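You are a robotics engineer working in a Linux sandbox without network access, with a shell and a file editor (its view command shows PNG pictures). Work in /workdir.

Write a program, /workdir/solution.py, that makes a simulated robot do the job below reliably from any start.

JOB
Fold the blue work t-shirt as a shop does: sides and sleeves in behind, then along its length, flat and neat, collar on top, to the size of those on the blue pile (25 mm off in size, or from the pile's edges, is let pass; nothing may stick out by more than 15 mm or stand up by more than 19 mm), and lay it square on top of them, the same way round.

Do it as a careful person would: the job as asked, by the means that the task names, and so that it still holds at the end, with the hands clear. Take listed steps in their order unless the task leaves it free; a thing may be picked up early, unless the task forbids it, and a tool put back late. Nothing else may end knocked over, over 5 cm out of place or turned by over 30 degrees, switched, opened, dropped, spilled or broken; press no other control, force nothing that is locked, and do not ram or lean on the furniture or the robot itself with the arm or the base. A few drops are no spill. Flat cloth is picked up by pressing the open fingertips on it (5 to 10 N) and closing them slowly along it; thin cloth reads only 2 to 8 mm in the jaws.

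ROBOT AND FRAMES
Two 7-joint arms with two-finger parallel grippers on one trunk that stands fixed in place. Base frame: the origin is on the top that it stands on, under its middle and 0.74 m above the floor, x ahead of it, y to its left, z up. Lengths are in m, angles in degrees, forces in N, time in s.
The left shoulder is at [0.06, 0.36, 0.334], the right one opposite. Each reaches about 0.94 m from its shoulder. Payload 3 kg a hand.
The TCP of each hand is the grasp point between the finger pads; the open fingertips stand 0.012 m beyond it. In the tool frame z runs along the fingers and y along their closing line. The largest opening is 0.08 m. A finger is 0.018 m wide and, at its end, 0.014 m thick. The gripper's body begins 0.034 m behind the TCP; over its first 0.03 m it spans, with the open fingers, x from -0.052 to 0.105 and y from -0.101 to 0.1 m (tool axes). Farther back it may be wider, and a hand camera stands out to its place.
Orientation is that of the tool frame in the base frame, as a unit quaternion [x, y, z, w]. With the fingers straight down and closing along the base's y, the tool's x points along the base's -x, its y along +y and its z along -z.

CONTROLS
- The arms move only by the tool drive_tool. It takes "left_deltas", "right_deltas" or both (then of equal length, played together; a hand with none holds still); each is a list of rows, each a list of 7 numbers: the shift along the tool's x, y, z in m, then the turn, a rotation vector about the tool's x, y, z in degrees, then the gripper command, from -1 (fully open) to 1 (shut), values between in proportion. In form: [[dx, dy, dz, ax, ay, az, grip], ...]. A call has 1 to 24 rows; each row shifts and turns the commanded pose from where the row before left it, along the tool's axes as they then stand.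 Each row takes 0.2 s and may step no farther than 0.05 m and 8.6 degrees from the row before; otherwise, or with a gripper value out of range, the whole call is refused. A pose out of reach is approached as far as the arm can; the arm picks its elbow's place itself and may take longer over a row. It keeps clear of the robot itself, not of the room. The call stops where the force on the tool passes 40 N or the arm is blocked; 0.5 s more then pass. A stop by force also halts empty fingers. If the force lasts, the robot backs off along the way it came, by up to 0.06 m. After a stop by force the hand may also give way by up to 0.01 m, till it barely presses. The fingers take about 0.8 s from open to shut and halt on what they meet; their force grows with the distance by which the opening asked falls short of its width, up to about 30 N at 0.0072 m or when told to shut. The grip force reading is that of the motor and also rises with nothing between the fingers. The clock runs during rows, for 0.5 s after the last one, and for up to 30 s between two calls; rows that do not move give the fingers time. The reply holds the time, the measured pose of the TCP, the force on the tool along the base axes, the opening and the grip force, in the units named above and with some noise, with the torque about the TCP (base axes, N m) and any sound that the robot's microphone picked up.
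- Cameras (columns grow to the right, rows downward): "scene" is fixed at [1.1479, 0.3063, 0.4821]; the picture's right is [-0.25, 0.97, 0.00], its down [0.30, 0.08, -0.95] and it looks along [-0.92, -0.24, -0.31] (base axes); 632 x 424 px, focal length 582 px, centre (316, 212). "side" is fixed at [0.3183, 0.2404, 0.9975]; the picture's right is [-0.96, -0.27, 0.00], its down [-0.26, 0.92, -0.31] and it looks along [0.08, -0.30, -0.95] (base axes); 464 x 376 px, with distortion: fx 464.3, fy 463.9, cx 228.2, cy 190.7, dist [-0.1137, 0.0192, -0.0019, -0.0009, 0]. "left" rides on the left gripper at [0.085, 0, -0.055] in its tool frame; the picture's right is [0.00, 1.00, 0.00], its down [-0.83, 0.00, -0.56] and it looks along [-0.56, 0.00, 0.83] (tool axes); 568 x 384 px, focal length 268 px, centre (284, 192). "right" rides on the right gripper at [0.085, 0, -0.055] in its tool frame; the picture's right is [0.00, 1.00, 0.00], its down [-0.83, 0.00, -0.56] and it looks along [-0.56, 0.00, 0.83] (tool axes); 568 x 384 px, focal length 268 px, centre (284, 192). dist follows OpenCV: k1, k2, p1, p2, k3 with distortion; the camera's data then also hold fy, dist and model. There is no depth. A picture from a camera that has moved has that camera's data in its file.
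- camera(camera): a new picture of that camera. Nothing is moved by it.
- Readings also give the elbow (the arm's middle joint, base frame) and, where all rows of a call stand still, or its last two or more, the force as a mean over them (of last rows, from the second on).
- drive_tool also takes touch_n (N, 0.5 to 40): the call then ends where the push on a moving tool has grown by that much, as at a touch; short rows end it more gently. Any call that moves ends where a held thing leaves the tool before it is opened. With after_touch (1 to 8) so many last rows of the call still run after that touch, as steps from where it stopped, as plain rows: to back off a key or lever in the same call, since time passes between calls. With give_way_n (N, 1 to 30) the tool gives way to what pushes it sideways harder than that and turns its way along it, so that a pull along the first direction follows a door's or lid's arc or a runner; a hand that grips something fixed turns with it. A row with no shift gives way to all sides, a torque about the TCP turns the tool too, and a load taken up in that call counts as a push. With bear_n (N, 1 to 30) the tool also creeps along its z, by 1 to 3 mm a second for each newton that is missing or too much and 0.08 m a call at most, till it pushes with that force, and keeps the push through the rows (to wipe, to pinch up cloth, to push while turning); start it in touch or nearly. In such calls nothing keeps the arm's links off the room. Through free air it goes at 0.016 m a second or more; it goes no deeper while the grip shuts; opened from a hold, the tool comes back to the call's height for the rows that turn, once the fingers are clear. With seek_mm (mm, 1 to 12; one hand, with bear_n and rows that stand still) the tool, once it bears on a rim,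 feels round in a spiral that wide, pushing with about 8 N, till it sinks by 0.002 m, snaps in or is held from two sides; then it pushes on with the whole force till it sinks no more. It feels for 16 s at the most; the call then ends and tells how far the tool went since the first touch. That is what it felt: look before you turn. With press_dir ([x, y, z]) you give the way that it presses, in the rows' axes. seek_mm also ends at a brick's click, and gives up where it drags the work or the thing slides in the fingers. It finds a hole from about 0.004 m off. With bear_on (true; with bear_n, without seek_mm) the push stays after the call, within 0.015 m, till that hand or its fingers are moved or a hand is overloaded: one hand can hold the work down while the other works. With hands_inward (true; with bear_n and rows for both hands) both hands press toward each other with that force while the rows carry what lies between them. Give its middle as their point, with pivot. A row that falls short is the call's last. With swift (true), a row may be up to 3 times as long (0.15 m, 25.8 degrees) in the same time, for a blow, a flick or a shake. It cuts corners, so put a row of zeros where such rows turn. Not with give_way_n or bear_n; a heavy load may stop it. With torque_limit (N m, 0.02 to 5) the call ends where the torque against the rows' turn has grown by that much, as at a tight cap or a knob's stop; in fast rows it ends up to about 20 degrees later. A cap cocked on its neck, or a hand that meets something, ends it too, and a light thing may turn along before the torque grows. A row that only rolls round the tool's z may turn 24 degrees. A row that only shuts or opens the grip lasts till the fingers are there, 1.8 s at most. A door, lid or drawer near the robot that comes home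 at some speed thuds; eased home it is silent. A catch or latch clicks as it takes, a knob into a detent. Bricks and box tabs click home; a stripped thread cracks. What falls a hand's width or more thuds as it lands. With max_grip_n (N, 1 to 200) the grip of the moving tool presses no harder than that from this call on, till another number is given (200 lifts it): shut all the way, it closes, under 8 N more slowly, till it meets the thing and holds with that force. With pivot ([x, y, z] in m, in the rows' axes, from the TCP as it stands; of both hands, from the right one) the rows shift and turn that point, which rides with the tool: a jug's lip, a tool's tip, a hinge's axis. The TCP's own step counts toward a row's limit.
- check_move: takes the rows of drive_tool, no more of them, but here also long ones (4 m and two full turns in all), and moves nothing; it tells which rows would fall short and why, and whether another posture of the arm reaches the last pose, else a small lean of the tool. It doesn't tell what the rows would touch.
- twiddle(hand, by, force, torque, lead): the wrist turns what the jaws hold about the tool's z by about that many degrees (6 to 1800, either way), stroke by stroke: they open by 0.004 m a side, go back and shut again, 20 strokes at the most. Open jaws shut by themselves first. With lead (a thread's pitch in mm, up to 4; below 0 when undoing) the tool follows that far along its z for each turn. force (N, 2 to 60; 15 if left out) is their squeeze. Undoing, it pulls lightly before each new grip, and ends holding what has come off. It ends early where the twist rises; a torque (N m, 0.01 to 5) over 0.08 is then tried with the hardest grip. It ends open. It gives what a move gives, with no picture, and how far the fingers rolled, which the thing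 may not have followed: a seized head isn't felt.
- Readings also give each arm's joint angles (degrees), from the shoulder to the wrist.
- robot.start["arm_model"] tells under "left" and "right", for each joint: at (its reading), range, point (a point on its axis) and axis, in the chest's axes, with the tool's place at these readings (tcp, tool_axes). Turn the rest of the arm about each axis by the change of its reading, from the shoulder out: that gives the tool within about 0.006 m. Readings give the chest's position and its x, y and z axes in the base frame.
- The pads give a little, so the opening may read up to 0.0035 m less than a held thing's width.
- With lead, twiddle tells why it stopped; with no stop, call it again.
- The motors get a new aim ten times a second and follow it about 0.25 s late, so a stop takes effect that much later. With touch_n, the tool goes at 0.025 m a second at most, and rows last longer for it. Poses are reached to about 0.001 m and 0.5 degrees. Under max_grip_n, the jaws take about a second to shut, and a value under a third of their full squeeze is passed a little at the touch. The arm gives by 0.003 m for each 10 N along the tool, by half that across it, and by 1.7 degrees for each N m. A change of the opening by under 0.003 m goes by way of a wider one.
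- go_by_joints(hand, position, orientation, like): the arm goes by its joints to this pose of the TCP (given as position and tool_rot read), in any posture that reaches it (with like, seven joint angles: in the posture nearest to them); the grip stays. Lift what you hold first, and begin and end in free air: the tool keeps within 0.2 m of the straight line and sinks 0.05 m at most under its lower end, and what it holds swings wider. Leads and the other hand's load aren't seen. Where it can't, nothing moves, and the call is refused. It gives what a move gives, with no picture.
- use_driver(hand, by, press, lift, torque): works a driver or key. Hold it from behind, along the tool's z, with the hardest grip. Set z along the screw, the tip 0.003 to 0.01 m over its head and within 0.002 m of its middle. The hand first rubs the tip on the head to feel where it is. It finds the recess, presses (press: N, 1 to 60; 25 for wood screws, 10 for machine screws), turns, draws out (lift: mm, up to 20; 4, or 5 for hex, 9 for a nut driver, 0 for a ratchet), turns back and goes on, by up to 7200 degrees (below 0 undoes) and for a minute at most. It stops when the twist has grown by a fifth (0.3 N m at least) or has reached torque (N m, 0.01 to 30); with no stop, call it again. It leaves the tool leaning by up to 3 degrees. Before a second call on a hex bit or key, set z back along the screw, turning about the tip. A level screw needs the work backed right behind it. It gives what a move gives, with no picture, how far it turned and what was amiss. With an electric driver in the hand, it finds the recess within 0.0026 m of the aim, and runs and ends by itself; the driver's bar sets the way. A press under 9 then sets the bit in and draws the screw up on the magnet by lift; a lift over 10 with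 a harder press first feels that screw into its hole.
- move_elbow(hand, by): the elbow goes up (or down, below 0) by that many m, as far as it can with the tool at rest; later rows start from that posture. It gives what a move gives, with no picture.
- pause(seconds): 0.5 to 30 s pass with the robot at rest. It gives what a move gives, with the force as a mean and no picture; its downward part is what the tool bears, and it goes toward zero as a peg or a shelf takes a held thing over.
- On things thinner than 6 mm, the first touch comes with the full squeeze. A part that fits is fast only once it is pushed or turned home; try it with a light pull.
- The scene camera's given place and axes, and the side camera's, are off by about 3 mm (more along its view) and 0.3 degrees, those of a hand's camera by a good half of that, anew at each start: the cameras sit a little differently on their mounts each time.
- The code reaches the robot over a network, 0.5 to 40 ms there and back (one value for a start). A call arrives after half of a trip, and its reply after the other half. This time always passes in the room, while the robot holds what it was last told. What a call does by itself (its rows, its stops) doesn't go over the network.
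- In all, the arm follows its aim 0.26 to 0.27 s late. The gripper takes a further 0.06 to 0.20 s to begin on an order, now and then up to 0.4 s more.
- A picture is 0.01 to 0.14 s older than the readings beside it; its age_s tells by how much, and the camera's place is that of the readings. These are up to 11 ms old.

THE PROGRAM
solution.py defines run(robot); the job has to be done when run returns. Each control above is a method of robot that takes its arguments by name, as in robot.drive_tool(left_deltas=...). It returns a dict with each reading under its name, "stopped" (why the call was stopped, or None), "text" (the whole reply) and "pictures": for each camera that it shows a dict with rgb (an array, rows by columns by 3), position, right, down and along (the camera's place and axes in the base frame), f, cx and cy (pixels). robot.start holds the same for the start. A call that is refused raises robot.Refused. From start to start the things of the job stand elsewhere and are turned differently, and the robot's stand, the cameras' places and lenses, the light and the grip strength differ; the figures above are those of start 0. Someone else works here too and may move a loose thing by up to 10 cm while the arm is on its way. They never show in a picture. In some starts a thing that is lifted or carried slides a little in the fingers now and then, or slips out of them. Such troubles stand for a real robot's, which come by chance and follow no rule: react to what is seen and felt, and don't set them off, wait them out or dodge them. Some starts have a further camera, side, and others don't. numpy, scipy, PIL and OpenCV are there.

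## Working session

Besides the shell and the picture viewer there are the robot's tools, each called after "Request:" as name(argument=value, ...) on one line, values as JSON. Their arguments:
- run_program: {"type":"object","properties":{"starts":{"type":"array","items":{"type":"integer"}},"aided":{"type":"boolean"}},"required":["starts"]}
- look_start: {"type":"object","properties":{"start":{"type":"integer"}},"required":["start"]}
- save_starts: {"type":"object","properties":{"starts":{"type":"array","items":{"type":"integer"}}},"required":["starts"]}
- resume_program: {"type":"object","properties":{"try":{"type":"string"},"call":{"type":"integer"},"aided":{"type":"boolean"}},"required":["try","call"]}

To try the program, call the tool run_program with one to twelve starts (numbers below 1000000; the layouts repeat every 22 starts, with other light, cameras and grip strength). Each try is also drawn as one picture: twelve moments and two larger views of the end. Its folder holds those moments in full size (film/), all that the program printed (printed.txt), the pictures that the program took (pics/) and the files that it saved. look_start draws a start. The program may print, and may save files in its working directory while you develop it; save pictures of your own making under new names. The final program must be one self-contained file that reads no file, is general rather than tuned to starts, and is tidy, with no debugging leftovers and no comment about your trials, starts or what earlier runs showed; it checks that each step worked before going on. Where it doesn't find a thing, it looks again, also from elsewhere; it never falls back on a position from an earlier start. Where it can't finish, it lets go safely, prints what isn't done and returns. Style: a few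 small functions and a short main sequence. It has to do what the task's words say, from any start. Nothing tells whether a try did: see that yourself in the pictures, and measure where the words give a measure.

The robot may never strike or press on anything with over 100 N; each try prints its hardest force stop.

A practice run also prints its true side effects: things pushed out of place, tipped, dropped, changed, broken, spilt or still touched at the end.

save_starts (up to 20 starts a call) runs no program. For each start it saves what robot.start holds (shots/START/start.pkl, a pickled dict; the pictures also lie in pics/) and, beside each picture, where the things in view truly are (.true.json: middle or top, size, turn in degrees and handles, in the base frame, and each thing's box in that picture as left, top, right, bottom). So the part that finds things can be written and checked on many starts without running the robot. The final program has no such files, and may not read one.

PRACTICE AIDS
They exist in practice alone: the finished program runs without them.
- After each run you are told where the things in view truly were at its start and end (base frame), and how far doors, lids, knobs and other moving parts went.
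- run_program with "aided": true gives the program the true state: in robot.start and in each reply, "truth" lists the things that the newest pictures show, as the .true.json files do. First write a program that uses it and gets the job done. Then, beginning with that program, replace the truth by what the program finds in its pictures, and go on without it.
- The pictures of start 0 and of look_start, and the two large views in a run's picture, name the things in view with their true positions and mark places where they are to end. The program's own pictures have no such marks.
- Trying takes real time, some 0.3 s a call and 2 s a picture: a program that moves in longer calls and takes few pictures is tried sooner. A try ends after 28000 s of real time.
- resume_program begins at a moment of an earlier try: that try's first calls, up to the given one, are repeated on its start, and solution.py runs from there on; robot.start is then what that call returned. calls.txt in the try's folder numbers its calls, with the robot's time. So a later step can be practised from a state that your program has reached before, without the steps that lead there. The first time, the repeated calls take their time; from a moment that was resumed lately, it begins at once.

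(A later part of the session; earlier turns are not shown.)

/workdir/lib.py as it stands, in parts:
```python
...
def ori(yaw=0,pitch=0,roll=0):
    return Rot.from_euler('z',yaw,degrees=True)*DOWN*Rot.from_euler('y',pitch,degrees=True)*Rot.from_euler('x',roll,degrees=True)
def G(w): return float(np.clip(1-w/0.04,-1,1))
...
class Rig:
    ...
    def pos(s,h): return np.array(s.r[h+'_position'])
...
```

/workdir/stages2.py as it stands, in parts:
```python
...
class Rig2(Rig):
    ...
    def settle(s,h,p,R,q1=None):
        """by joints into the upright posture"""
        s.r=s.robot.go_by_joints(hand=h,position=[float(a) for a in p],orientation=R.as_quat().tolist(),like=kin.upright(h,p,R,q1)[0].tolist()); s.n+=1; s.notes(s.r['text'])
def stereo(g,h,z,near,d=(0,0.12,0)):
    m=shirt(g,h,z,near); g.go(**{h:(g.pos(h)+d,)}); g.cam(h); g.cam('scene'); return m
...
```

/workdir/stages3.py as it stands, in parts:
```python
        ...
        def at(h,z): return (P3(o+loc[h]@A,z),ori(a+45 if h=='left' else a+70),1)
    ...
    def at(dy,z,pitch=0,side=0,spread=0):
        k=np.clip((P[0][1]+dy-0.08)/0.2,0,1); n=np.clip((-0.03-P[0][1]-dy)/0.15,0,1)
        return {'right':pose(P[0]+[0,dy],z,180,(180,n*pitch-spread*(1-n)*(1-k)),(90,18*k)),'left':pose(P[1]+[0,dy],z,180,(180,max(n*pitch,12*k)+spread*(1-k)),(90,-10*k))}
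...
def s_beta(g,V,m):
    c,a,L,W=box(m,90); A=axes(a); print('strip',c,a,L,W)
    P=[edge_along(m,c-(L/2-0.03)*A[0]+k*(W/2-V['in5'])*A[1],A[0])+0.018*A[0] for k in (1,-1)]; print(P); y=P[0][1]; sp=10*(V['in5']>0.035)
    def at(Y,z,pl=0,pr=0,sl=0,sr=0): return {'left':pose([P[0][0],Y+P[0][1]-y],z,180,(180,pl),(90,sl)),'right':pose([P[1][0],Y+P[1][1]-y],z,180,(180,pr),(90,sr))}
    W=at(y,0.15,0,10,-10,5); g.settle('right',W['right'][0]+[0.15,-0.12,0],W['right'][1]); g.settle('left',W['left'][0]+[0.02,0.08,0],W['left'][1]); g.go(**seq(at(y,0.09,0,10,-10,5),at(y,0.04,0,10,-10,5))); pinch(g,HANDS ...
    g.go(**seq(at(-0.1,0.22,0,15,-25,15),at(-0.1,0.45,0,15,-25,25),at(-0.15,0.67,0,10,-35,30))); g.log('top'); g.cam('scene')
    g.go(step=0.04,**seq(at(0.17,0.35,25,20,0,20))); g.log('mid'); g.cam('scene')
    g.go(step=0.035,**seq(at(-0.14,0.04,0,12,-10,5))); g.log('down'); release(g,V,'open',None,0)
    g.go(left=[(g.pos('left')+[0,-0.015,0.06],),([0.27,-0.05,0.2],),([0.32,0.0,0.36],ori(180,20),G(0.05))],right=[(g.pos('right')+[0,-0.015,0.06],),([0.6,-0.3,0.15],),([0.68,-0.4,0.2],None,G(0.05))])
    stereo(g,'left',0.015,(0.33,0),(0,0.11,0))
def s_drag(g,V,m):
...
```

```bash
cd /workdir && cat see.py && cat kin.py && cat lg.sh && cat ms.py tv.py crop.py vis.py
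```

```text
import numpy as np, cv2
from scipy import ndimage as ndi
RES=0.002; X0,Y0=-0.1,-0.7; SHAPE=(430,900)
def topview(p,z):
    X,Y=np.meshgrid(X0+RES*np.arange(SHAPE[0]),Y0+RES*np.arange(SHAPE[1]),indexing='ij')
    d=np.stack([X,Y,np.full_like(X,z)],-1)-p['position']; w=np.maximum(d@np.array(p['along']),1e-3)
    u=p['cx']-.5+p['f']*(d@np.array(p['right']))/w; v=p['cy']-.5+p['f']*(d@np.array(p['down']))/w
    return cv2.remap(np.ascontiguousarray(p['rgb']),u.astype('f4'),v.astype('f4'),cv2.INTER_LINEAR)
def xy(rc): return np.asarray(rc)*RES+[X0,Y0]
def rc(p): return (np.asarray(p)-[X0,Y0])/RES
def blueness(im):
    f=cv2.GaussianBlur(im.astype('f4'),(0,0),0.7); return (f[...,2]-f[...,0])/(f[...,2]+f[...,0]+12)
def blobs(im):
    b=blueness(im); m=ndi.binary_opening(ndi.binary_fill_holes(ndi.binary_closing(b>0.13,iterations=1)),iterations=1)
    lab,n=ndi.label(m); out=[]
    for i in range(1,n+1):
        k=lab==i
        if k.sum()*RES**2>0.02: out.append((k,k&(b<-0.25)))
    return out
def outline(mask):
    c=max(cv2.findContours(mask.astype('u1'),cv2.RETR_EXTERNAL,cv2.CHAIN_APPROX_NONE)[0],key=len)[:,0,::-1]
    return xy(ndi.gaussian_filter1d(c.astype(float),1,axis=0,mode='wrap'))
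def axes(a):
    a=np.radians(a); return np.array([[np.cos(a),np.sin(a)],[-np.sin(a),np.cos(a)]])
TOPS=np.array([0,.03,.055,.076,.092,.2125]); TOPT=np.array([.022,.02,.013,0,.013,.063])
def find_collar(mask,half=0.19):
    """origin between the collar tips, heading of collar->hem, misfit"""
    D=(ndi.distance_transform_edt(~mask)-ndi.distance_transform_edt(mask))*RES
    s=np.linspace(-half,half,51); T=np.stack([np.interp(abs(s),TOPS,TOPT),s],1)
    def best(O,angles,order):
        out=[]
        for a in angles:
            A=axes(a); P=rc(O(A)[:,None]+np.r_[T,T[::5]+[0.04,0]]@A); d=ndi.map_coordinates(D,[P[...,0],P[...,1]],order=order,cval=1)
            cost=np.minimum(abs(d[:,:51]),0.015).mean(1)+0.02*(d[:,51:]>0).mean(1); i=cost.argmin(); out.append((cost[i],a,*O(A)[i]))
        return np.array(min(out))
    C=outline(mask)[::2]; b=best(lambda A:C-TOPT[0]*A[0],np.arange(-180,180,3),0)
    off=np.mgrid[-.008:.0081:.001,-.008:.0081:.001].reshape(2,-1).T
    b=best(lambda A:b[2:]+off,b[1]+np.arange(-3,3.1,.5),1)
    return b[2:],b[1],b[0]
def edge_along(mask,p,d,reach=0.06):
    """first cloth point coming from outside along direction d through p"""
    k=np.arange(-reach,reach,0.0005); P=rc(p+k[:,None]*d); v=ndi.map_coordinates(mask.astype('f4'),P.T,order=1)>0.5
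    return p+k[v.argmax()]*d if v.any() else None
def box(mask,toward):
    """centre, heading of the long axis (nearest to `toward`), length, width"""
    C=outline(mask); best=None
    for a in toward+np.arange(-30,30.1,0.5):
        s=C@axes(a)[1]; lo,hi=np.percentile(s,[12,88])
        if best is None or hi-lo<best[0]: best=(hi-lo,a,(lo+hi)/2)
    w,a,m=best; t=C@axes(a)[0]
    return np.array([(t.min()+t.max())/2,m])@axes(a),a,np.ptp(t),w
import pickle,numpy as np
from scipy.spatial.transform import Rotation as Rot
S=pickle.load(open('/workdir/shots/0/start.pkl','rb')); CH=np.array([0,0,0.3339])
M={h:{k:np.array(v,float) for k,v in S['arm_model'][h].items()} for h in ('left','right')}
def rod(a,t):
    K=np.array([[0,-a[2],a[1]],[a[2],0,-a[0]],[-a[1],a[0],0]]); return np.eye(3)+np.sin(t)*K+(1-np.cos(t))*K@K
def fk(h,q):
    m=M[h]; R=np.eye(3); t=np.zeros(3); P=[];A=[]
    for p,a,d in zip(m['point'],m['axis'],np.radians(np.array(q)-m['at'])):
        a=a/np.linalg.norm(a); P.append(R@p+t+CH); A.append(R@a); r=rod(a,d); t=t+R@(p-r@p); R=R@r
    p=R@m['tcp']+t+CH; P=np.array(P); A=np.array(A)
    return p,R@m['tool_axes'].T,np.vstack([np.cross(A,p-P).T,A.T]),P
def err(h,q,p,R):
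    c,C,J,P=fk(h,q); return np.r_[p-c,Rot.from_matrix(R.as_matrix()@C.T).as_rotvec()],J
def ik(h,q,p,R,W=np.ones(7),it=12,lock=None):
    q=np.array(q,float); lo,hi=M[h]['range'].T
    for _ in range(it):
        e,J=err(h,q,p,R)
        if abs(e).max()<1e-4: break
        w=W.copy()
        if lock is not None: w[lock]=0
        for k in range(3):
            d=np.degrees((w*J).T@np.linalg.solve((w*J)@J.T+1e-5*np.eye(6),e)); d*=min(1,15/max(1e-9,abs(d).max()))
            bad=((q+d<lo)|(q+d>hi))&(w>0)
            if not bad.any(): break
            w[bad]=0
        q=np.clip(q+d,lo,hi)
    return q,np.linalg.norm(err(h,q,p,R)[0][:3])
def upright(h,p,R,q1=None):
    """posture with joint 3 at zero"""
    d=np.array(p[:2])-M[h]['point'][0][:2]; k=1 if h=='right' else -1; az=np.degrees(np.arctan2(d[1],d[0])); x=R.apply([-1,0,0]); yaw=np.degrees(np.arctan2(x[1],x[0]))
    if q1 is not None: return ik(h,[q1,0,k*az-q1,140,0,40,(k*(az-yaw)+209)%360-209],np.array(p),R,it=80,lock=0)
    return ik(h,[k*az,0,0,120,0,60,(k*(az-yaw)+209)%360-209],np.array(p),R,it=80,lock=2)
def balls(h,q):
    p,R,J,P=fk(h,q); A=J[3:].T; B=[]
    def seg(a,b,r,n,name): B.extend((*(a+(b-a)*t),r,name) for t in np.linspace(0,1,n))
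    seg(P[0]-[0,0,0.3],P[0],0.075,5,0); seg(P[1]-0.06*A[1],P[1]+0.06*A[1],0.07,3,1); seg(P[1],P[2],0.065,5,2); seg(P[3]-0.055*A[3],P[3]+0.055*A[3],0.06,3,3); seg(P[2],P[3],0.06,2,3)
    u=(P[4]-P[3]); u/=np.linalg.norm(u); e=P[4]-abs((P[4]-P[3])@A[4])*A[4]*np.sign((P[4]-P[3])@A[4]); seg(e,P[4],0.06,6,4); seg(P[5]-0.04*A[5],P[5]+0.04*A[5],0.055,2,5); seg(p-0.25*R[:,2],p-0.12*R[:,2],0.05,3,6)
    for y in (-0.07,0,0.07): B.append((*(p+R@[0,y,-0.07]),0.035,7))
    B.append((*(p+R@[0.08,0,-0.06]),0.028,7))
    return np.array(B)
def clear(q):
    L,Rr=balls('left',q['left']),balls('right',q['right']); D=np.linalg.norm(L[:,None,:3]-Rr[None,:,:3],axis=2)-L[:,None,3]-Rr[None,:,3]; i,j=np.unravel_index(D.argmin(),D.shape)
    out={'arms':(D.min(),f'{L[i,4]:.0f}-{Rr[j,4]:.0f}')}
    for h,B in (('left',L),('right',Rr)):
        out['back'+h[0]]=((B[:,0]-B[:,3]).min()+0.2,''); out['post'+h[0]]=((np.hypot(B[:,0],B[:,1])-B[:,3]).min()-0.03,''); b=B[(B[:,4]>1)]; out['bench'+h[0]]=((b[:,2]-b[:,3]).min(),'')
        lo,hi=M[h]['range'].T; m=np.minimum(q[h]-lo,hi-q[h]); out['lim'+h[0]]=(m.min()/200,f'q{m.argmin()+1}')
        a,b=B[B[:,4]<=2],B[B[:,4]>=5]; out['self'+h[0]]=((np.linalg.norm(a[:,None,:3]-b[None,:,:3],axis=2)-a[:,None,3]-b[None,:,3]).min(),'')
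    return out
#!/bin/bash
# lg.sh RUN start... : compact logs
r=$(printf %03d $1); shift
for s in "$@"; do echo "== $s"; grep -v '  pic\|^collar\|^{\|^\[array' runs/${r}_start$s/log.txt | sed -e 's/, /,/g' -e 's/ F \[[^]]*\]//' | awk '/^   [lr] /{printf "%s", substr($0,3); next} {printf "\n%s",$0}' | cut -c1-230; echo; done
"""ms.py RUN spec [cols] [w]: spec = comma list of indices into each try's pictures (start pictures left out); rows = tries"""
import sys,glob,re,cv2,numpy as np
def tries(run,only=None):
    ds=sorted(glob.glob(f'runs/{int(run):03d}_*'),key=lambda d:int(re.findall(r'\d+',d)[1]))
    return [d for d in ds if only is None or int(re.findall(r'\d+',d)[1]) in only]
def pics(d): return [f for f in sorted(glob.glob(d+'/pics/*.png')) if not f.split('/')[-1].startswith('000')]
def tile(items,cols,w,out='pics/s.png',h=None):
    h=h or int(w*0.675); ims=[]
    for name,im in items:
        c=np.zeros((h,w,3),np.uint8)
        if im is not None:
            k=min(w/im.shape[1],h/im.shape[0]); im=cv2.resize(im,None,fx=k,fy=k,interpolation=cv2.INTER_AREA if k<1 else cv2.INTER_LINEAR)[:h,:w]
            im=(255*(im/255.)**0.75).astype('u1'); c[:im.shape[0],:im.shape[1]]=im
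        cv2.putText(c,name,(3,14),0,.5,(0,0,255),1); ims.append(c)
    while len(ims)%cols: ims.append(np.zeros((h,w,3),np.uint8))
    cv2.imwrite(out,np.vstack([np.hstack(ims[i:i+cols]) for i in range(0,len(ims),cols)]))
if __name__=='__main__':
    run,_,only=sys.argv[1].partition(':'); only=[int(x) for x in only.split(',')] if only else None
    items=[]
    for d in tries(run,only):
        P=pics(d); n=d.split('start')[-1]
        if sys.argv[2]=='all': items+=[(f'{n} #{i} '+f.split('/')[-1][4:-4],cv2.imread(f)) for i,f in enumerate(P)]; continue
        for i in sys.argv[2].split(','):
            if re.fullmatch(r'-?\d+',i): i=int(i); f=P[i] if -len(P)<=i<len(P) else None
            else: f=(glob.glob(f'{d}/{i}.png')+glob.glob(f'{d}/*/{i}.png')+[None])[0]
            items.append((f'{n} #{i}',cv2.imread(f) if f else None))
    tile(items,int(sys.argv[3]) if len(sys.argv)>3 else 4,int(sys.argv[4]) if len(sys.argv)>4 else 400)
"""tv.py RUN:starts idxlist z [x0 x1 y0 y1 res cols]: gridded top views"""
import sys,cv2,numpy as np,vis,ms
run,_,only=sys.argv[1].partition(':'); only=[int(x) for x in only.split(',')] if only else None
z=float(sys.argv[3]); b=[float(a) for a in sys.argv[4:]] or [0.05,0.6,-0.55,0.4,0.001,2]
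ims=[]
for d in ms.tries(run,only):
    P=ms.pics(d)
    for i in sys.argv[2].split(','):
        if not -len(P)<=int(i)<len(P): continue
        im=vis.top(vis.load(P[int(i)]),z,b[0:2],b[2:4],b[4]); im=(255*(im/255.)**0.7).astype('u1')
        cv2.putText(im,d.split('start')[-1]+' #'+i,(30,32),0,.6,(0,0,255),2); ims.append(im)
c=int(b[5])
while len(ims)%c: ims.append(0*ims[0])
cv2.imwrite('pics/s.png',np.vstack([np.hstack(ims[i:i+c]) for i in range(0,len(ims),c)]))
"""crop.py RUN:starts idxlist cols w : crops round the shirt's true box"""
import sys,cv2,json,numpy as np,ms,os
from see import blueness
from scipy import ndimage as ndi
run,_,only=sys.argv[1].partition(':'); only=[int(x) for x in only.split(',')] if only else None
items=[]
for d in ms.tries(run,only):
    P=ms.pics(d)
    for i in sys.argv[2].split(','):
        if not -len(P)<=int(i)<len(P): items.append((i,None)); continue
        f=P[int(i)]; im=cv2.imread(f); j=f[:-4]+'.true.json'; b=None
        if os.path.exists(j): b=next((t['box'] for t in json.load(open(j))['things'] if 'blue' in t['name']),None)
        if b is None:
            lab,n=ndi.label(ndi.binary_opening(blueness(im[...,::-1])>0.15,iterations=5)); O=ndi.find_objects(lab)
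            O=[o for o in O if (o[0].stop-o[0].start)*(o[1].stop-o[1].start)>3000] or O
            o=min(O,key=lambda o:abs((o[1].start+o[1].stop)/2-im.shape[1]*float(os.environ.get('CX',0.4)))); b=[o[1].start,o[0].start,o[1].stop,o[0].stop]
        m=15; items.append((d.split('start')[-1]+' #'+i,im[max(0,b[1]-m):b[3]+m,max(0,b[0]-m):b[2]+m]))
ms.tile(items,int(sys.argv[3]),int(sys.argv[4]))
import numpy as np,cv2,json,pickle
def project(p,P):
    d=P-np.array(p['position'])
    z=d@np.array(p['along']); x=d@np.array(p['right'])/z; y=d@np.array(p['down'])/z
    ok=z>0.02
    if 'dist' in p and p['dist'] is not None:
        k1,k2,p1,p2,k3=p['dist']; r2=x*x+y*y; ok&=r2<1.5
        g=1+k1*r2+k2*r2**2+k3*r2**3
        x,y=x*g+2*p1*x*y+p2*(r2+2*x*x),y*g+p1*(r2+2*y*y)+2*p2*x*y
    u=p['cx']+p['f']*x; v=p['cy']+p.get('fy',p['f'])*y
    return np.where(ok,u,-10),np.where(ok,v,-10)
def top(p,z=0.0,xr=(-0.3,0.8),yr=(-0.8,1.1),res=0.002,grid=True):
    # rows = x (down), cols = y (right)
    X,Y=np.meshgrid(np.arange(*xr,res),np.arange(*yr,res),indexing='ij')
    u,v=project(p,np.stack([X,Y,np.full_like(X,z)],-1))
    im=cv2.remap(np.ascontiguousarray(p['rgb'][...,::-1]),(u-.5).astype('f4'),(v-.5).astype('f4'),cv2.INTER_LINEAR)
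    if grid: drawgrid(im,xr,yr,res)
    return im
def drawgrid(im,xr,yr,res):
    for x in np.arange(np.ceil(xr[0]*10-1e-6),xr[1]*10):
        r=int(round((x/10-xr[0])/res)); 
        cv2.putText(im,f'{x/10:.1f}',(0,r),0,.4,(0,0,255),1)
        for y in np.arange(np.ceil(yr[0]*10-1e-6),yr[1]*10):
            c=int(round((y/10-yr[0])/res)); cv2.drawMarker(im,(c,r),(0,0,255),cv2.MARKER_CROSS,5)
    for y in np.arange(np.ceil(yr[0]*10-1e-6),yr[1]*10):
        c=int(round((y/10-yr[0])/res)); cv2.putText(im,f'{y/10:.1f}',(c-12,10),0,.4,(0,0,255),1)
def load(png):
    p=json.load(open(png[:-4]+'.json')); p['rgb']=cv2.imread(png)[...,::-1]; return p
```

```bash
cd /workdir && cp exp13.py solution.py && head -5 solution.py
```

```text
import sys,traceback; sys.path.insert(0,'/workdir')
from stages3 import *
DRY=True
D=dict(w=0.05,inset=0.012,w5=0.06,in5=0.02,mode='hinge',yc=0.06,sl=0.15,sr=0.135,al=100,q1=55)
VAR={0:dict(H=0.30,yc=0.08),1:dict(H=0.30,yc=0.08,in5=0.04,w5=0.08,f5=9,rel='comb',rel5='press',rel6='comb',sweep=0.06),
```

Request:
run_program(starts=[6,8,10,11,16,0], aided=true)

```text
start 6: the program ran to its end; ended at 88 s after 46 calls; force stops 0; side effects: none; picture: runs/015_start6/film.png
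truly, at the start (base frame, m): blue work t-shirt middle [0.4, 0.058, 0.016], its own corners (two of the hem, then the upper outer ends) [[0.431, -0.204, 0.002], [0.407, 0.248, 0.002], [0.447, 0.246, 0.029], [0.298, -0.117, 0.001]], the middle of its top edge [0.211, 0.155, 0.002], 45% lying open; folded work t-shirt middle [0.306, 0.607, 0.029], turned 96.0 degrees; folded work t-shirt middle [0.292, 0.595, 0.009], turned 93.0 degrees
truly, at the end (base frame, m): blue work t-shirt middle [0.4, 0.058, 0.016], its own corners (two of the hem, then the upper outer ends) [[0.431, -0.204, 0.002], [0.407, 0.248, 0.002], [0.447, 0.246, 0.029], [0.298, -0.117, 0.001]], the middle of its top edge [0.211, 0.155, 0.002], 45% lying open; folded work t-shirt middle [0.306, 0.607, 0.029], turned 96.0 degrees; folded work t-shirt middle [0.292, 0.595, 0.009], turned 93.0 degrees

start 8: the program ran to its end; ended at 87 s after 46 calls; force stops 0; side effects: none; picture: runs/015_start8/film.png
truly, at the start (base frame, m): blue work t-shirt middle [0.357, 0.101, 0.016], its own corners (two of the hem, then the upper outer ends) [[0.377, -0.162, 0.002], [0.372, 0.29, 0.002], [0.412, 0.287, 0.029], [0.248, -0.069, 0.001]], the middle of its top edge [0.172, 0.206, 0.002], 45% lying open; folded work t-shirt middle [0.289, 0.683, 0.029], turned 87.0 degrees; folded work t-shirt middle [0.273, 0.684, 0.009], turned 84.0 degrees
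truly, at the end (base frame, m): blue work t-shirt middle [0.357, 0.101, 0.016], its own corners (two of the hem, then the upper outer ends) [[0.377, -0.162, 0.002], [0.372, 0.29, 0.002], [0.412, 0.287, 0.029], [0.248, -0.069, 0.001]], the middle of its top edge [0.172, 0.206, 0.002], 45% lying open

start 10: the program ran to its end; ended at 96 s after 52 calls; force stops 0; side effects: none; picture: runs/015_start10/film.png
truly, at the start (base frame, m): blue work t-shirt middle [0.36, 0.021, 0.016], its own corners (two of the hem, then the upper outer ends) [[0.341, -0.243, 0.002], [0.402, 0.206, 0.002], [0.442, 0.196, 0.029], [0.227, -0.132, 0.001]], the middle of its top edge [0.192, 0.151, 0.002], 45% lying open; folded work t-shirt middle [0.257, 0.619, 0.029], turned 89.0 degrees; folded work t-shirt middle [0.24, 0.617, 0.009], turned 87.0 degrees
truly, at the end (base frame, m): blue work t-shirt middle [0.36, 0.021, 0.016], its own corners (two of the hem, then the upper outer ends) [[0.341, -0.243, 0.002], [0.402, 0.206, 0.002], [0.442, 0.196, 0.029], [0.227, -0.132, 0.001]], the middle of its top edge [0.192, 0.151, 0.002], 45% lying open

start 11: the program ran to its end; ended at 96 s after 52 calls; force stops 0; side effects: none; picture: runs/015_start11/film.png
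truly, at the start (base frame, m): blue work t-shirt middle [0.338, 0.137, 0.016], its own corners (two of the hem, then the upper outer ends) [[0.342, -0.127, 0.002], [0.364, 0.325, 0.002], [0.405, 0.319, 0.029], [0.219, -0.027, 0.001]], the middle of its top edge [0.16, 0.253, 0.002], 45% lying open; folded work t-shirt middle [0.202, 0.625, 0.029], turned 92.0 degrees; folded work t-shirt middle [0.185, 0.619, 0.009], turned 89.0 degrees
truly, at the end (base frame, m): blue work t-shirt middle [0.338, 0.137, 0.016], its own corners (two of the hem, then the upper outer ends) [[0.342, -0.127, 0.002], [0.364, 0.325, 0.002], [0.405, 0.319, 0.029], [0.219, -0.027, 0.001]], the middle of its top edge [0.16, 0.253, 0.002], 45% lying open

start 16: the program ran to its end; ended at 91 s after 46 calls; force stops 0; side effects: none; picture: runs/015_start16/film.png
truly, at the start (base frame, m): blue work t-shirt middle [0.346, 0.065, 0.016], its own corners (two of the hem, then the upper outer ends) [[0.407, -0.192, 0.002], [0.331, 0.254, 0.002], [0.372, 0.257, 0.029], [0.265, -0.12, 0.001]], the middle of its top edge [0.147, 0.14, 0.002], 45% lying open; folded work t-shirt middle [0.317, 0.622, 0.029], turned 81.0 degrees; folded work t-shirt middle [0.301, 0.622, 0.009], turned 78.0 degrees
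truly, at the end (base frame, m): blue work t-shirt middle [0.346, 0.065, 0.016], its own corners (two of the hem, then the upper outer ends) [[0.407, -0.192, 0.002], [0.331, 0.254, 0.002], [0.372, 0.257, 0.029], [0.265, -0.12, 0.001]], the middle of its top edge [0.147, 0.14, 0.002], 45% lying open

start 0: the program ran to its end; ended at 100 s after 55 calls; force stops 0; side effects: none; picture: runs/015_start0/film.png
truly, at the start (base frame, m): blue work t-shirt middle [0.313, 0.057, 0.016], its own corners (two of the hem, then the upper outer ends) [[0.307, -0.207, 0.002], [0.347, 0.244, 0.002], [0.387, 0.236, 0.029], [0.187, -0.102, 0.001]], the middle of its top edge [0.14, 0.18, 0.002], 45% lying open; folded work t-shirt middle [0.305, 0.6, 0.029], turned 96.0 degrees; folded work t-shirt middle [0.291, 0.588, 0.009], turned 94.0 degrees
truly, at the end (base frame, m): blue work t-shirt middle [0.313, 0.057, 0.016], its own corners (two of the hem, then the upper outer ends) [[0.307, -0.207, 0.002], [0.347, 0.244, 0.002], [0.387, 0.236, 0.029], [0.187, -0.102, 0.001]], the middle of its top edge [0.14, 0.18, 0.002], 45% lying open; folded work t-shirt middle [0.305, 0.6, 0.029], turned 96.0 degrees; folded work t-shirt middle [0.291, 0.588, 0.009], turned 94.0 degrees
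```

```bash
cd /workdir && for s in 0 6 8 10 11 16; do echo "== $s"; grep -n '!\|Trace\|Error\|Abort' runs/015_start$s/log.txt | cut -c1-260; done
```

```text
== 0
== 6
== 8
== 10
== 11
== 16
66:    ! 46 the left upper arm leant on something, up to 44 N
67:    ! 46 stopped in row 3 (left hand): the arm was blocked (upper arm on something outside); the commanded pose is now the measured one
71:Traceback (most recent call last):
85:    s.log('stopped'); raise Abort()
87:stages2.Abort
```

```bash
cd /workdir && ./lg.sh 15 16 11 | tail -60
```

```text
[12 27s sim 28.2] hang l [0.18,0.024,0.688] w 0.0002 q [35,-25,22,87,10,116,70] r [0.461,0.075,0.69] w 0.0001 q [53,0,-17,76,35,84,-151]
[14 31s sim 31.4] laid l [0.23,-0.28,0.34] w 0.0002 q [38,11,38,114,-7,32,89] r [0.512,-0.231,0.339] w 0.0001 q [40,-15,-25,133,-1,60,-173]
[17 35s sim 35.9] let go l [0.469,0.122,0.399] w 0.0503 q [16,5,8,101,13,105,24] r [0.531,-0.359,0.221] w 0.0001 q [33,-4,-33,141,-4,42,-178]
hem [0.45323302 0.11512507]
[21 41s sim 42.2] pinch l [0.455,0.113,0.085] w 0.0 q [23,15,8,144,-6,22,46] r [0.531,-0.359,0.221] w 0.0001 q [33,-4,-33,141,-4,42,-178]
[22 44s sim 45.4] line up l [0.498,0.362,0.54] w 0.0 q [6,-17,-5,105,-1,96,1] r [0.5,-0.24,0.541] w 0.0001 q [37,-15,-19,102,-3,97,-161]
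[23 47s sim 47.9] taut l [0.498,0.412,0.54] w 0.0 q [4,-17,-9,105,-3,96,-4] r [0.501,-0.29,0.54] w 0.0001 q [37,-17,-23,104,-5,97,-165]
half 0.35109999999999997
[24 49s sim 50.9] near l [0.224,0.41,0.261] w 0.0 q [2,-32,-11,160,-9,97,-2] r [0.224,-0.291,0.26] w 0.0001 q [35,-33,-23,160,2,94,-160]
[25 53s sim 53.8] down l [0.48,0.411,0.085] w 0.0 q [4,10,-10,152,6,18,-11] r [0.48,-0.292,0.085] w 0.0001 q [35,12,-24,151,14,20,-180]
strip [0.341 0.039] 90.0 0.6980000000000002 0.278
[37 73s sim 74.0] pinch l [0.243,-0.292,0.084] w 0.0003 q [71,38,3,105,2,27,-108] r [0.44,-0.293,0.085] w 0.0 q [-1,8,9,152,10,30,-181]
[38 77s sim 77.8] top l [0.243,-0.15,0.67] w 0.0003 q [46,-17,16,98,22,68,-120] r [0.439,-0.151,0.67] w 0.0 q [8,-16,4,90,34,108,-162]
[40 83s sim 81.6] mid l [0.241,0.168,0.351] w 0.0003 q [41,-40,-5,151,12,89,-145] r [0.441,0.17,0.35] w 0.0 q [7,24,48,96,12,65,-137]
[42 88s sim 86.3] down l [0.243,-0.137,0.085] w 0.0003 q [-51,-38,125,131,68,34,-158] r [0.44,-0.141,0.086] w 0.0 q [-8,16,34,143,1,32,-156]
    ! 46 the left upper arm leant on something,up to 44 N
    ! 46 stopped in row 3 (left hand): the arm was blocked (upper arm on something outside); the commanded pose is now the measured one
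[46 94s sim 91.3] stopped l [0.32,0.045,0.36] w 0.05 q [-2,-53,52,148,32,57,-154] r [0.68,-0.4,0.199] w 0.0501 q [-24,29,22,98,-7,67,-180]
Traceback (most recent call last):
  File "solution.py",line 15,in run
    if V['mode']=='beta': s_beta(g,V,m)
                          ~~~~~~^^^^^^^
  File "/workdir/stages3.py",line 105,in s_beta
    stereo(g,'left',0.015,(0.33,0),(0,0.11,0))
    ~~~~~~^^^^^^^^^^^^^^^^^^^^^^^^^^^^^^^^^^^^
  File "/workdir/stages2.py",line 26,in stereo
    m=shirt(g,h,z,near); g.go(**{h:(g.pos(h)+d,)}); g.cam(h); g.cam('scene'); return m
                         ~~~~^^^^^^^^^^^^^^^^^^^^^
  File "/workdir/lib.py",line 67,in go
    return s.follow(s.plan(goals,step,turn,hold),**kw)
           ~~~~~~~~^^^^^^^^^^^^^^^^^^^^^^^^^^^^^^^^^^^
  File "/workdir/stages2.py",line 15,in follow
    s.log('stopped'); raise Abort()
                      ^^^^^^^^^^^^^
stages2.Abort

== 11

slide 0.15
[4 7s sim 6.9] over l [0.382,0.244,0.083] w 0.0001 q [0,2,19,166,-2,12,35] r [0.176,0.019,0.088] w 0.0 q [51,7,20,156,-7,17,40]
[5 10s sim 9.6] slid l [0.51,0.165,0.087] w 0.0001 q [6,18,16,139,-12,24,45] r [0.302,-0.06,0.086] w 0.0 q [36,6,14,158,-4,16,16]
[11 23s sim 22.8] pinch l [0.39,0.288,0.086] w 0.0 q [54,0,-41,167,1,13,-110] r [0.235,0.05,0.085] w 0.0 q [50,13,15,148,-10,20,17]
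[12 27s sim 27.9] hang l [0.179,0.028,0.692] w 0.0 q [34,-26,22,87,11,116,68] r [0.462,0.074,0.69] w 0.0 q [52,0,-16,76,36,85,-151]
[14 31s sim 30.9] laid l [0.232,-0.281,0.338] w 0.0 q [36,12,40,114,-10,32,91] r [0.516,-0.228,0.34] w 0.0 q [40,-14,-24,132,-1,61,-173]
[17 36s sim 35.4] let go l [0.473,0.12,0.4] w 0.0502 q [13,6,11,100,13,106,25] r [0.53,-0.361,0.22] w 0.0 q [32,-4,-32,141,-4,42,-177]
tip [0.48587349 0.13175637]
[21 42s sim 42.3] swept l [0.544,0.12,0.084] w 0.0 q [18,23,8,129,-6,28,41] r [0.53,-0.36,0.22] w 0.0 q [32,-4,-32,141,-4,42,-177]
hem [0.45325202 0.11512842]
[26 50s sim 50.3] pinch l [0.453,0.114,0.085] w 0.0002 q [20,15,11,144,-6,22,46] r [0.53,-0.36,0.22] w 0.0 q [32,-4,-32,141,-4,42,-177]
[27 53s sim 53.5] line up l [0.497,0.362,0.541] w 0.0002 q [4,-17,-3,105,-1,97,1] r [0.498,-0.242,0.543] w 0.0 q [36,-15,-18,102,-3,96,-161]
[28 55s sim 56.0] taut l [0.498,0.411,0.541] w 0.0002 q [2,-17,-7,105,-2,97,-5] r [0.5,-0.292,0.541] w 0.0 q [34,-17,-21,104,-5,96,-166]
half 0.3519
[29 58s sim 58.9] near l [0.226,0.41,0.26] w 0.0002 q [0,-31,-9,160,-9,96,-3] r [0.223,-0.294,0.262] w 0.0 q [34,-33,-22,160,2,95,-161]
[30 61s sim 61.9] down l [0.48,0.414,0.083] w 0.0002 q [2,11,-8,151,4,18,-10] r [0.482,-0.291,0.084] w 0.0 q [35,12,-23,150,14,19,-181]
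strip [0.341 0.039] 90.0 0.6980000000000002 0.278
[41 79s sim 80.2] pinch l [0.227,-0.292,0.085] w 0.0 q [72,38,3,106,2,26,-107] r [0.455,-0.292,0.085] w 0.0 q [0,10,8,149,10,31,-181]
[42 83s sim 84.0] top l [0.226,-0.152,0.67] w 0.0 q [48,-18,15,99,21,67,-118] r [0.454,-0.153,0.671] w 0.0 q [7,-13,4,87,34,108,-162]
[44 87s sim 87.1] mid l [0.229,0.17,0.349] w 0.0 q [44,-43,-6,153,12,89,-142] r [0.454,0.173,0.353] w 0.0 q [26,21,24,92,21,69,-143]
[46 91s sim 90.7] down l [0.228,-0.14,0.083] w 0.0 q [68,21,4,138,8,13,-116] r [0.456,-0.14,0.083] w 0.0 q [13,16,14,140,11,34,-164]
```

```bash
cd /workdir && python3 - <<'E'
s=open('stages3.py').read()
s=s.replace("""([0.27,-0.05,0.2],),([0.32,0.0,0.36],ori(180,20),G(0.05))],right=[(g.pos('right')+[0,-0.015,0.06],),([0.6,-0.3,0.15],),([0.68,-0.4,0.2],None,G(0.05))])
    stereo(g,'left',0.015,(0.33,0),(0,0.11,0))""","""([0.27,-0.15,0.2],None,G(0.05))],right=[(g.pos('right')+[0,-0.015,0.06],),([0.68,-0.4,0.2],None,G(0.05))])
    g.settle('left',np.array([0.46,0.06,0.38]),LOOK); stereo(g,'left',0.015,(0.33,0),(0,-0.11,0))""")
s=s.replace("at(0.17,0.35,25,20,0,20)","at(0.15,0.35,25,20,-10,20)")
open('stages3.py','w').write(s)
E
sed -i 's/^DRY=True/DRY=False/' exp13.py && cp exp13.py solution.py && grep -n "DRY" solution.py
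```

```text
3:DRY=False
12:    g=Rig2(robot); g.dry=DRY; V={**D,**VAR[startid(robot)]}; print(V)
```

Request:
run_program(starts=[0,1,2,3,4,6,7,8,9,10,11,16], aided=true)

```text
start 0: the program ran to its end; ended at 36 s after 16 calls; force stops 1, the hardest at 40 N; side effects: crew shirt is still touched; picture: runs/016_start0/film.png
truly, at the start (base frame, m): blue work t-shirt middle [0.313, 0.057, 0.016], its own corners (two of the hem, then the upper outer ends) [[0.307, -0.207, 0.002], [0.347, 0.244, 0.002], [0.387, 0.236, 0.029], [0.187, -0.102, 0.001]], the middle of its top edge [0.14, 0.18, 0.002], 45% lying open; folded work t-shirt middle [0.305, 0.6, 0.029], turned 96.0 degrees; folded work t-shirt middle [0.291, 0.588, 0.009], turned 94.0 degrees
truly, at the end (base frame, m): blue work t-shirt middle [0.333, -0.008, 0.269], its own corners (two of the hem, then the upper outer ends) [[0.511, 0.145, 0.002], [0.15, 0.062, 0.007], [0.196, -0.114, 0.341], [0.466, -0.018, 0.327]], the middle of its top edge [0.357, -0.093, 0.537], 22% lying open

start 1: the program ran to its end; ended at 122 s after 65 calls; force stops 0; side effects: none; picture: runs/016_start1/film.png
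truly, at the start (base frame, m): blue work t-shirt middle [0.343, 0.13, 0.016], its own corners (two of the hem, then the upper outer ends) [[0.287, -0.128, 0.002], [0.412, 0.307, 0.002], [0.45, 0.292, 0.029], [0.19, -0.001, 0.001]], the middle of its top edge [0.197, 0.284, 0.002], 45% lying open; folded work t-shirt middle [0.267, 0.69, 0.029], turned 104.0 degrees; folded work t-shirt middle [0.255, 0.679, 0.009], turned 101.0 degrees
truly, at the end (base frame, m): blue work t-shirt middle [0.374, 0.284, 0.016], its own corners (two of the hem, then the upper outer ends) [[0.463, 0.225, 0.004], [0.23, 0.227, 0.006], [0.327, 0.217, 0.016], [0.355, 0.193, 0.009]], the middle of its top edge [0.368, 0.106, 0.002], 35% lying open

start 2: the program ran to its end; ended at 113 s after 63 calls; force stops 0; side effects: none; picture: runs/016_start2/film.png
truly, at the start (base frame, m): blue work t-shirt middle [0.349, 0.15, 0.016], its own corners (two of the hem, then the upper outer ends) [[0.364, -0.114, 0.002], [0.367, 0.339, 0.002], [0.408, 0.335, 0.029], [0.237, -0.018, 0.001]], the middle of its top edge [0.166, 0.258, 0.002], 45% lying open; folded work t-shirt middle [0.201, 0.612, 0.029], turned 91.0 degrees; folded work t-shirt middle [0.184, 0.607, 0.009], turned 88.0 degrees
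truly, at the end (base frame, m): blue work t-shirt middle [0.35, 0.264, 0.017], its own corners (two of the hem, then the upper outer ends) [[0.404, 0.261, 0.002], [0.303, 0.243, 0.002], [0.323, 0.209, 0.027], [0.354, 0.21, 0.024]], the middle of its top edge [0.363, 0.076, 0.002], 26% lying open

start 3: the program ran to its end; ended at 94 s after 47 calls; force stops 0; side effects: none; picture: runs/016_start3/film.png
truly, at the start (base frame, m): blue work t-shirt middle [0.351, 0.114, 0.016], its own corners (two of the hem, then the upper outer ends) [[0.356, -0.15, 0.002], [0.377, 0.302, 0.002], [0.417, 0.297, 0.029], [0.232, -0.05, 0.001]], the middle of its top edge [0.173, 0.229, 0.002], 45% lying open; folded work t-shirt middle [0.234, 0.637, 0.029], turned 100.0 degrees; folded work t-shirt middle [0.22, 0.622, 0.009], turned 98.0 degrees
truly, at the end (base frame, m): blue work t-shirt middle [0.375, 0.173, 0.016], its own corners (two of the hem, then the upper outer ends) [[0.392, 0.132, 0.002], [0.318, 0.089, 0.002], [0.375, 0.097, 0.024], [0.366, 0.112, 0.036]], the middle of its top edge [0.382, 0.006, 0.015], 29% lying open

start 4: the program ran to its end; ended at 99 s after 54 calls; force stops 0; side effects: none; picture: runs/016_start4/film.png
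truly, at the start (base frame, m): blue work t-shirt middle [0.348, 0.133, 0.016], its own corners (two of the hem, then the upper outer ends) [[0.319, -0.129, 0.002], [0.399, 0.317, 0.002], [0.438, 0.306, 0.029], [0.209, -0.014, 0.001]], the middle of its top edge [0.187, 0.271, 0.002], 45% lying open; folded work t-shirt middle [0.314, 0.7, 0.029], turned 82.0 degrees; folded work t-shirt middle [0.298, 0.701, 0.009], turned 79.0 degrees
truly, at the end (base frame, m): blue work t-shirt middle [0.375, 0.154, 0.015], its own corners (two of the hem, then the upper outer ends) [[0.431, 0.146, 0.002], [0.297, 0.209, 0.002], [0.424, 0.11, 0.015], [0.316, 0.06, 0.007]], the middle of its top edge [0.329, -0.031, 0.002], 29% lying open

start 6: the program ran to its end; ended at 96 s after 48 calls; force stops 0; side effects: none; picture: runs/016_start6/film.png
truly, at the start (base frame, m): blue work t-shirt middle [0.4, 0.058, 0.016], its own corners (two of the hem, then the upper outer ends) [[0.431, -0.204, 0.002], [0.407, 0.248, 0.002], [0.447, 0.246, 0.029], [0.298, -0.117, 0.001]], the middle of its top edge [0.211, 0.155, 0.002], 45% lying open; folded work t-shirt middle [0.306, 0.607, 0.029], turned 96.0 degrees; folded work t-shirt middle [0.292, 0.595, 0.009], turned 93.0 degrees
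truly, at the end (base frame, m): blue work t-shirt middle [0.433, 0.254, 0.015], its own corners (two of the hem, then the upper outer ends) [[0.543, 0.252, 0.001], [0.376, 0.288, 0.001], [0.512, 0.18, 0.007], [0.387, 0.177, 0.007]], the middle of its top edge [0.379, 0.064, 0.002], 28% lying open; folded work t-shirt middle [0.306, 0.607, 0.029], turned 96.0 degrees; folded work t-shirt middle [0.292, 0.595, 0.009], turned 93.0 degrees

start 7: the program ran to its end; ended at 102 s after 52 calls; force stops 0; side effects: none; picture: runs/016_start7/film.png
truly, at the start (base frame, m): blue work t-shirt middle [0.356, 0.062, 0.016], its own corners (two of the hem, then the upper outer ends) [[0.352, -0.202, 0.002], [0.388, 0.249, 0.002], [0.428, 0.242, 0.029], [0.231, -0.097, 0.001]], the middle of its top edge [0.182, 0.184, 0.002], 45% lying open; folded work t-shirt middle [0.258, 0.623, 0.029], turned 105.0 degrees; folded work t-shirt middle [0.246, 0.613, 0.009], turned 102.0 degrees
truly, at the end (base frame, m): blue work t-shirt middle [0.361, 0.258, 0.018], its own corners (two of the hem, then the upper outer ends) [[0.408, 0.347, 0.002], [0.347, 0.315, 0.001], [0.376, 0.226, 0.013], [0.339, 0.168, 0.006]], the middle of its top edge [0.391, 0.064, 0.002], 30% lying open

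start 8: the program ran to its end; ended at 93 s after 48 calls; force stops 0; side effects: none; picture: runs/016_start8/film.png
truly, at the start (base frame, m): blue work t-shirt middle [0.357, 0.101, 0.016], its own corners (two of the hem, then the upper outer ends) [[0.377, -0.162, 0.002], [0.372, 0.29, 0.002], [0.412, 0.287, 0.029], [0.248, -0.069, 0.001]], the middle of its top edge [0.172, 0.206, 0.002], 45% lying open; folded work t-shirt middle [0.289, 0.683, 0.029], turned 87.0 degrees; folded work t-shirt middle [0.273, 0.684, 0.009], turned 84.0 degrees
truly, at the end (base frame, m): blue work t-shirt middle [0.356, 0.212, 0.018], its own corners (two of the hem, then the upper outer ends) [[0.466, 0.269, 0.001], [0.395, 0.262, 0.002], [0.411, 0.144, 0.003], [0.312, 0.154, 0.025]], the middle of its top edge [0.348, 0.013, 0.002], 27% lying open

start 9: the program ran to its end; ended at 115 s after 58 calls; force stops 0; side effects: none; picture: runs/016_start9/film.png
truly, at the start (base frame, m): blue work t-shirt middle [0.353, 0.101, 0.016], its own corners (two of the hem, then the upper outer ends) [[0.381, -0.161, 0.002], [0.362, 0.291, 0.002], [0.403, 0.289, 0.029], [0.248, -0.072, 0.001]], the middle of its top edge [0.165, 0.201, 0.002], 45% lying open; folded work t-shirt middle [0.235, 0.641, 0.029], turned 94.0 degrees; folded work t-shirt middle [0.22, 0.632, 0.009], turned 92.0 degrees
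truly, at the end (base frame, m): blue work t-shirt middle [0.385, 0.242, 0.011], its own corners (two of the hem, then the upper outer ends) [[0.476, 0.276, 0.019], [0.293, 0.303, 0.029], [0.487, 0.157, 0.001], [0.346, 0.129, 0.005]], the middle of its top edge [0.37, 0.005, 0.002], 32% lying open

start 10: the program ran to its end; ended at 103 s after 55 calls; force stops 0; side effects: none; picture: runs/016_start10/film.png
truly, at the start (base frame, m): blue work t-shirt middle [0.36, 0.021, 0.016], its own corners (two of the hem, then the upper outer ends) [[0.341, -0.243, 0.002], [0.402, 0.206, 0.002], [0.442, 0.196, 0.029], [0.227, -0.132, 0.001]], the middle of its top edge [0.192, 0.151, 0.002], 45% lying open; folded work t-shirt middle [0.257, 0.619, 0.029], turned 89.0 degrees; folded work t-shirt middle [0.24, 0.617, 0.009], turned 87.0 degrees
truly, at the end (base frame, m): blue work t-shirt middle [0.391, 0.276, 0.012], its own corners (two of the hem, then the upper outer ends) [[0.531, 0.26, 0.002], [0.269, 0.333, 0.006], [0.478, 0.208, 0.001], [0.368, 0.156, 0.005]], the middle of its top edge [0.376, 0.04, 0.002], 34% lying open

start 11: the program ran to its end; ended at 104 s after 55 calls; force stops 0; side effects: crew shirt on the floor; picture: runs/016_start11/film.png
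truly, at the start (base frame, m): blue work t-shirt middle [0.338, 0.137, 0.016], its own corners (two of the hem, then the upper outer ends) [[0.342, -0.127, 0.002], [0.364, 0.325, 0.002], [0.405, 0.319, 0.029], [0.219, -0.027, 0.001]], the middle of its top edge [0.16, 0.253, 0.002], 45% lying open; folded work t-shirt middle [0.202, 0.625, 0.029], turned 92.0 degrees; folded work t-shirt middle [0.185, 0.619, 0.009], turned 89.0 degrees
truly, at the end (base frame, m): blue work t-shirt middle [0.637, 0.057, -0.712], its own corners (two of the hem, then the upper outer ends) [[0.625, -0.169, -0.734], [0.739, 0.178, -0.721], [0.687, 0.08, -0.685], [0.667, 0.031, -0.7]], the middle of its top edge [0.714, 0.081, -0.685], 22% lying open

start 16: the program ran to its end; ended at 101 s after 55 calls; force stops 0; side effects: none; picture: runs/016_start16/film.png
truly, at the start (base frame, m): blue work t-shirt middle [0.346, 0.065, 0.016], its own corners (two of the hem, then the upper outer ends) [[0.407, -0.192, 0.002], [0.331, 0.254, 0.002], [0.372, 0.257, 0.029], [0.265, -0.12, 0.001]], the middle of its top edge [0.147, 0.14, 0.002], 45% lying open; folded work t-shirt middle [0.317, 0.622, 0.029], turned 81.0 degrees; folded work t-shirt middle [0.301, 0.622, 0.009], turned 78.0 degrees
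truly, at the end (base frame, m): blue work t-shirt middle [0.371, 0.001, 0.018], its own corners (two of the hem, then the upper outer ends) [[0.496, -0.081, 0.003], [0.256, -0.193, 0.002], [0.223, 0.131, 0.023], [0.475, 0.075, 0.016]], the middle of its top edge [0.367, -0.13, 0.025], 31% lying open
```

```bash
cd /workdir && for s in 0 1 2 3 4 6 7 8 9 10 11 16; do echo "== $s"; grep -n '!\|Trace\|Error\|Abort\|^strip\|^half' runs/016_start$s/log.txt | cut -c1-220; grep '  pic' runs/016_start$s/log.txt | awk '{printf "%s:%s:%s ", $2,$3,$4}'; echo; done; python3 ms.py 16:2 all 5 380
```

```text
== 0
21:    ! 16 stopped in row 7 (left hand): the force on the tool passed its limit at 40 N (the readings are from after the stop); the commanded pose is now the measured one
25:Traceback (most recent call last):
36:    s.log('stopped'); raise Abort()
38:stages2.Abort
0:right:0.058 1:right:0.058 2:scene:0.705 
== 1
44:half 0.32545
54:strip [0.35883656 0.08986285] 89.5 0.669786222684299 0.28280520919238106
83:    ! 60 left hand out of reach, approached as far as the arm can: row 2 (row 2: the arm would meet the other arm; short by 0.014 m and 0.0 degrees)
0:right:0.058 1:right:0.057 2:scene:0.71 3:scene:0.362 4:left:0.22 5:left:0.22 6:left:0.037 7:left:0.037 8:scene:0.037 9:scene:0.325 10:right:0.053 11:right:0.053 12:scene:0.053 13:right:0.049 14:right:0.049 15:scene:0.049 
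== 2
44:half 0.32225000000000004
54:strip [0.36941406 0.0398988 ] 87.5 0.6892985473974587 0.28313434589133507
0:right:0.058 1:right:0.057 2:scene:0.702 3:scene:0.362 4:left:0.221 5:left:0.221 6:left:0.047 7:left:0.047 8:scene:0.047 9:scene:0.269 10:right:0.083 11:right:0.083 12:scene:0.083 13:right:0.074 14:right:0.074 15:scene:0.074 
== 3
39:half 0.3241
49:strip [0.38797843 0.09939681] 91.0 0.7058422814519905 0.2579934825859684
0:right:0.058 1:right:0.058 2:scene:0.711 3:scene:0.366 4:left:0.22 5:left:0.045 6:left:0.045 7:scene:0.045 8:scene:0.28 9:right:0.046 10:right:0.046 11:scene:0.046 
== 4
44:half 0.32475
54:strip [ 0.3834681  -0.01083017] 88.5 0.697407074509808 0.27744942542418355
0:right:0.058 1:right:0.058 2:scene:0.71 3:scene:0.364 4:left:0.22 5:left:0.22 6:left:0.024 7:left:0.024 8:scene:0.024 9:scene:0.222 10:right:0.046 11:right:0.046 12:scene:0.046 
== 6
39:half 0.312
49:strip [0.37479181 0.03335749] 91.0 0.6708673608144871 0.27486219322035876
0:right:0.058 1:right:0.057 2:scene:0.71 3:scene:0.365 4:left:0.223 5:left:0.039 6:left:0.039 7:scene:0.039 8:scene:0.224 9:right:0.064 10:right:0.064 11:scene:0.064 
== 7
44:half 0.30985
54:strip [0.3643893  0.00248254] 93.0 0.6617640500737008 0.2861904859613928
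0:right:0.058 1:right:0.057 2:scene:0.713 3:scene:0.369 4:left:0.22 5:left:0.22 6:left:0.036 7:left:0.036 8:scene:0.036 9:scene:0.17 10:right:0.059 11:right:0.059 12:scene:0.059 
== 8
39:half 0.31489999999999996
49:strip [ 0.36283611 -0.05118877] 89.5 0.6877846078366403 0.2674830977608914
0:right:0.058 1:right:0.058 2:scene:0.717 3:scene:0.373 4:left:0.223 5:left:0.04 6:left:0.04 7:scene:0.04 8:scene:0.175 9:right:0.052 10:right:0.052 11:scene:0.052 
== 9
44:half 0.315
54:strip [0.38436748 0.0139675 ] 93.5 0.6773108987835214 0.26223218382271984
0:right:0.058 1:right:0.056 2:scene:0.707 3:scene:0.368 4:left:0.224 5:left:0.224 6:left:0.03 7:left:0.03 8:scene:0.03 9:scene:0.038 10:right:0.05 11:right:0.05 12:scene:0.05 
== 10
39:half 0.308
49:strip [ 0.37766885 -0.01753434] 89.5 0.6820176896651488 0.29736522937711923
0:right:0.058 1:right:0.057 2:scene:0.705 3:scene:0.364 4:left:0.22 5:left:0.03 6:left:0.03 7:scene:0.03 8:scene:0.042 9:right:0.057 10:right:0.057 11:scene:0.057 
== 11
44:half 0.31179999999999997
54:strip [0.39200003 0.0240047 ] 90.0 0.6955033483054617 0.2840000535322499
0:right:0.058 1:right:0.057 2:scene:0.707 3:scene:0.366 4:left:0.219 5:left:0.219 6:left:0.027 7:left:0.027 8:scene:0.027 9:scene:0.678 10:scene:0.368 11:left:-0.651 12:left:-0.651 13:scene:-0.651 
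== 16
39:half 0.3196
49:strip [0.36917584 0.02501357] 88.5 0.6989191223421882 0.26377139184405435
62:    ! 44 left hand out of reach, approached as far as the arm can: row 2 (row 2: the arm would meet the other arm; short by 0.027 m and 2.0 degrees)
63:    ! 45 left hand out of reach, approached as far as the arm can: row 1 (row 1: the arm would meet the other arm; short by 0.017 m and 1.0 degrees)
64:    ! 46 left hand out of reach, approached as far as the arm can: row 1 (row 1: the arm would meet the other arm; short by 0.024 m and 2.0 degrees)
65:    ! 47 left hand out of reach, approached as far as the arm can: row 2 (row 2: the arm would meet the other arm; short by 0.025 m and 1.0 degrees)
0:right:0.058 1:right:0.055 2:scene:0.703 3:scene:0.365 4:left:0.222 5:left:0.037 6:left:0.037 7:scene:0.037 8:scene:0.676 9:scene:0.361 10:left:0.059 11:left:0.059 12:scene:0.059 
```

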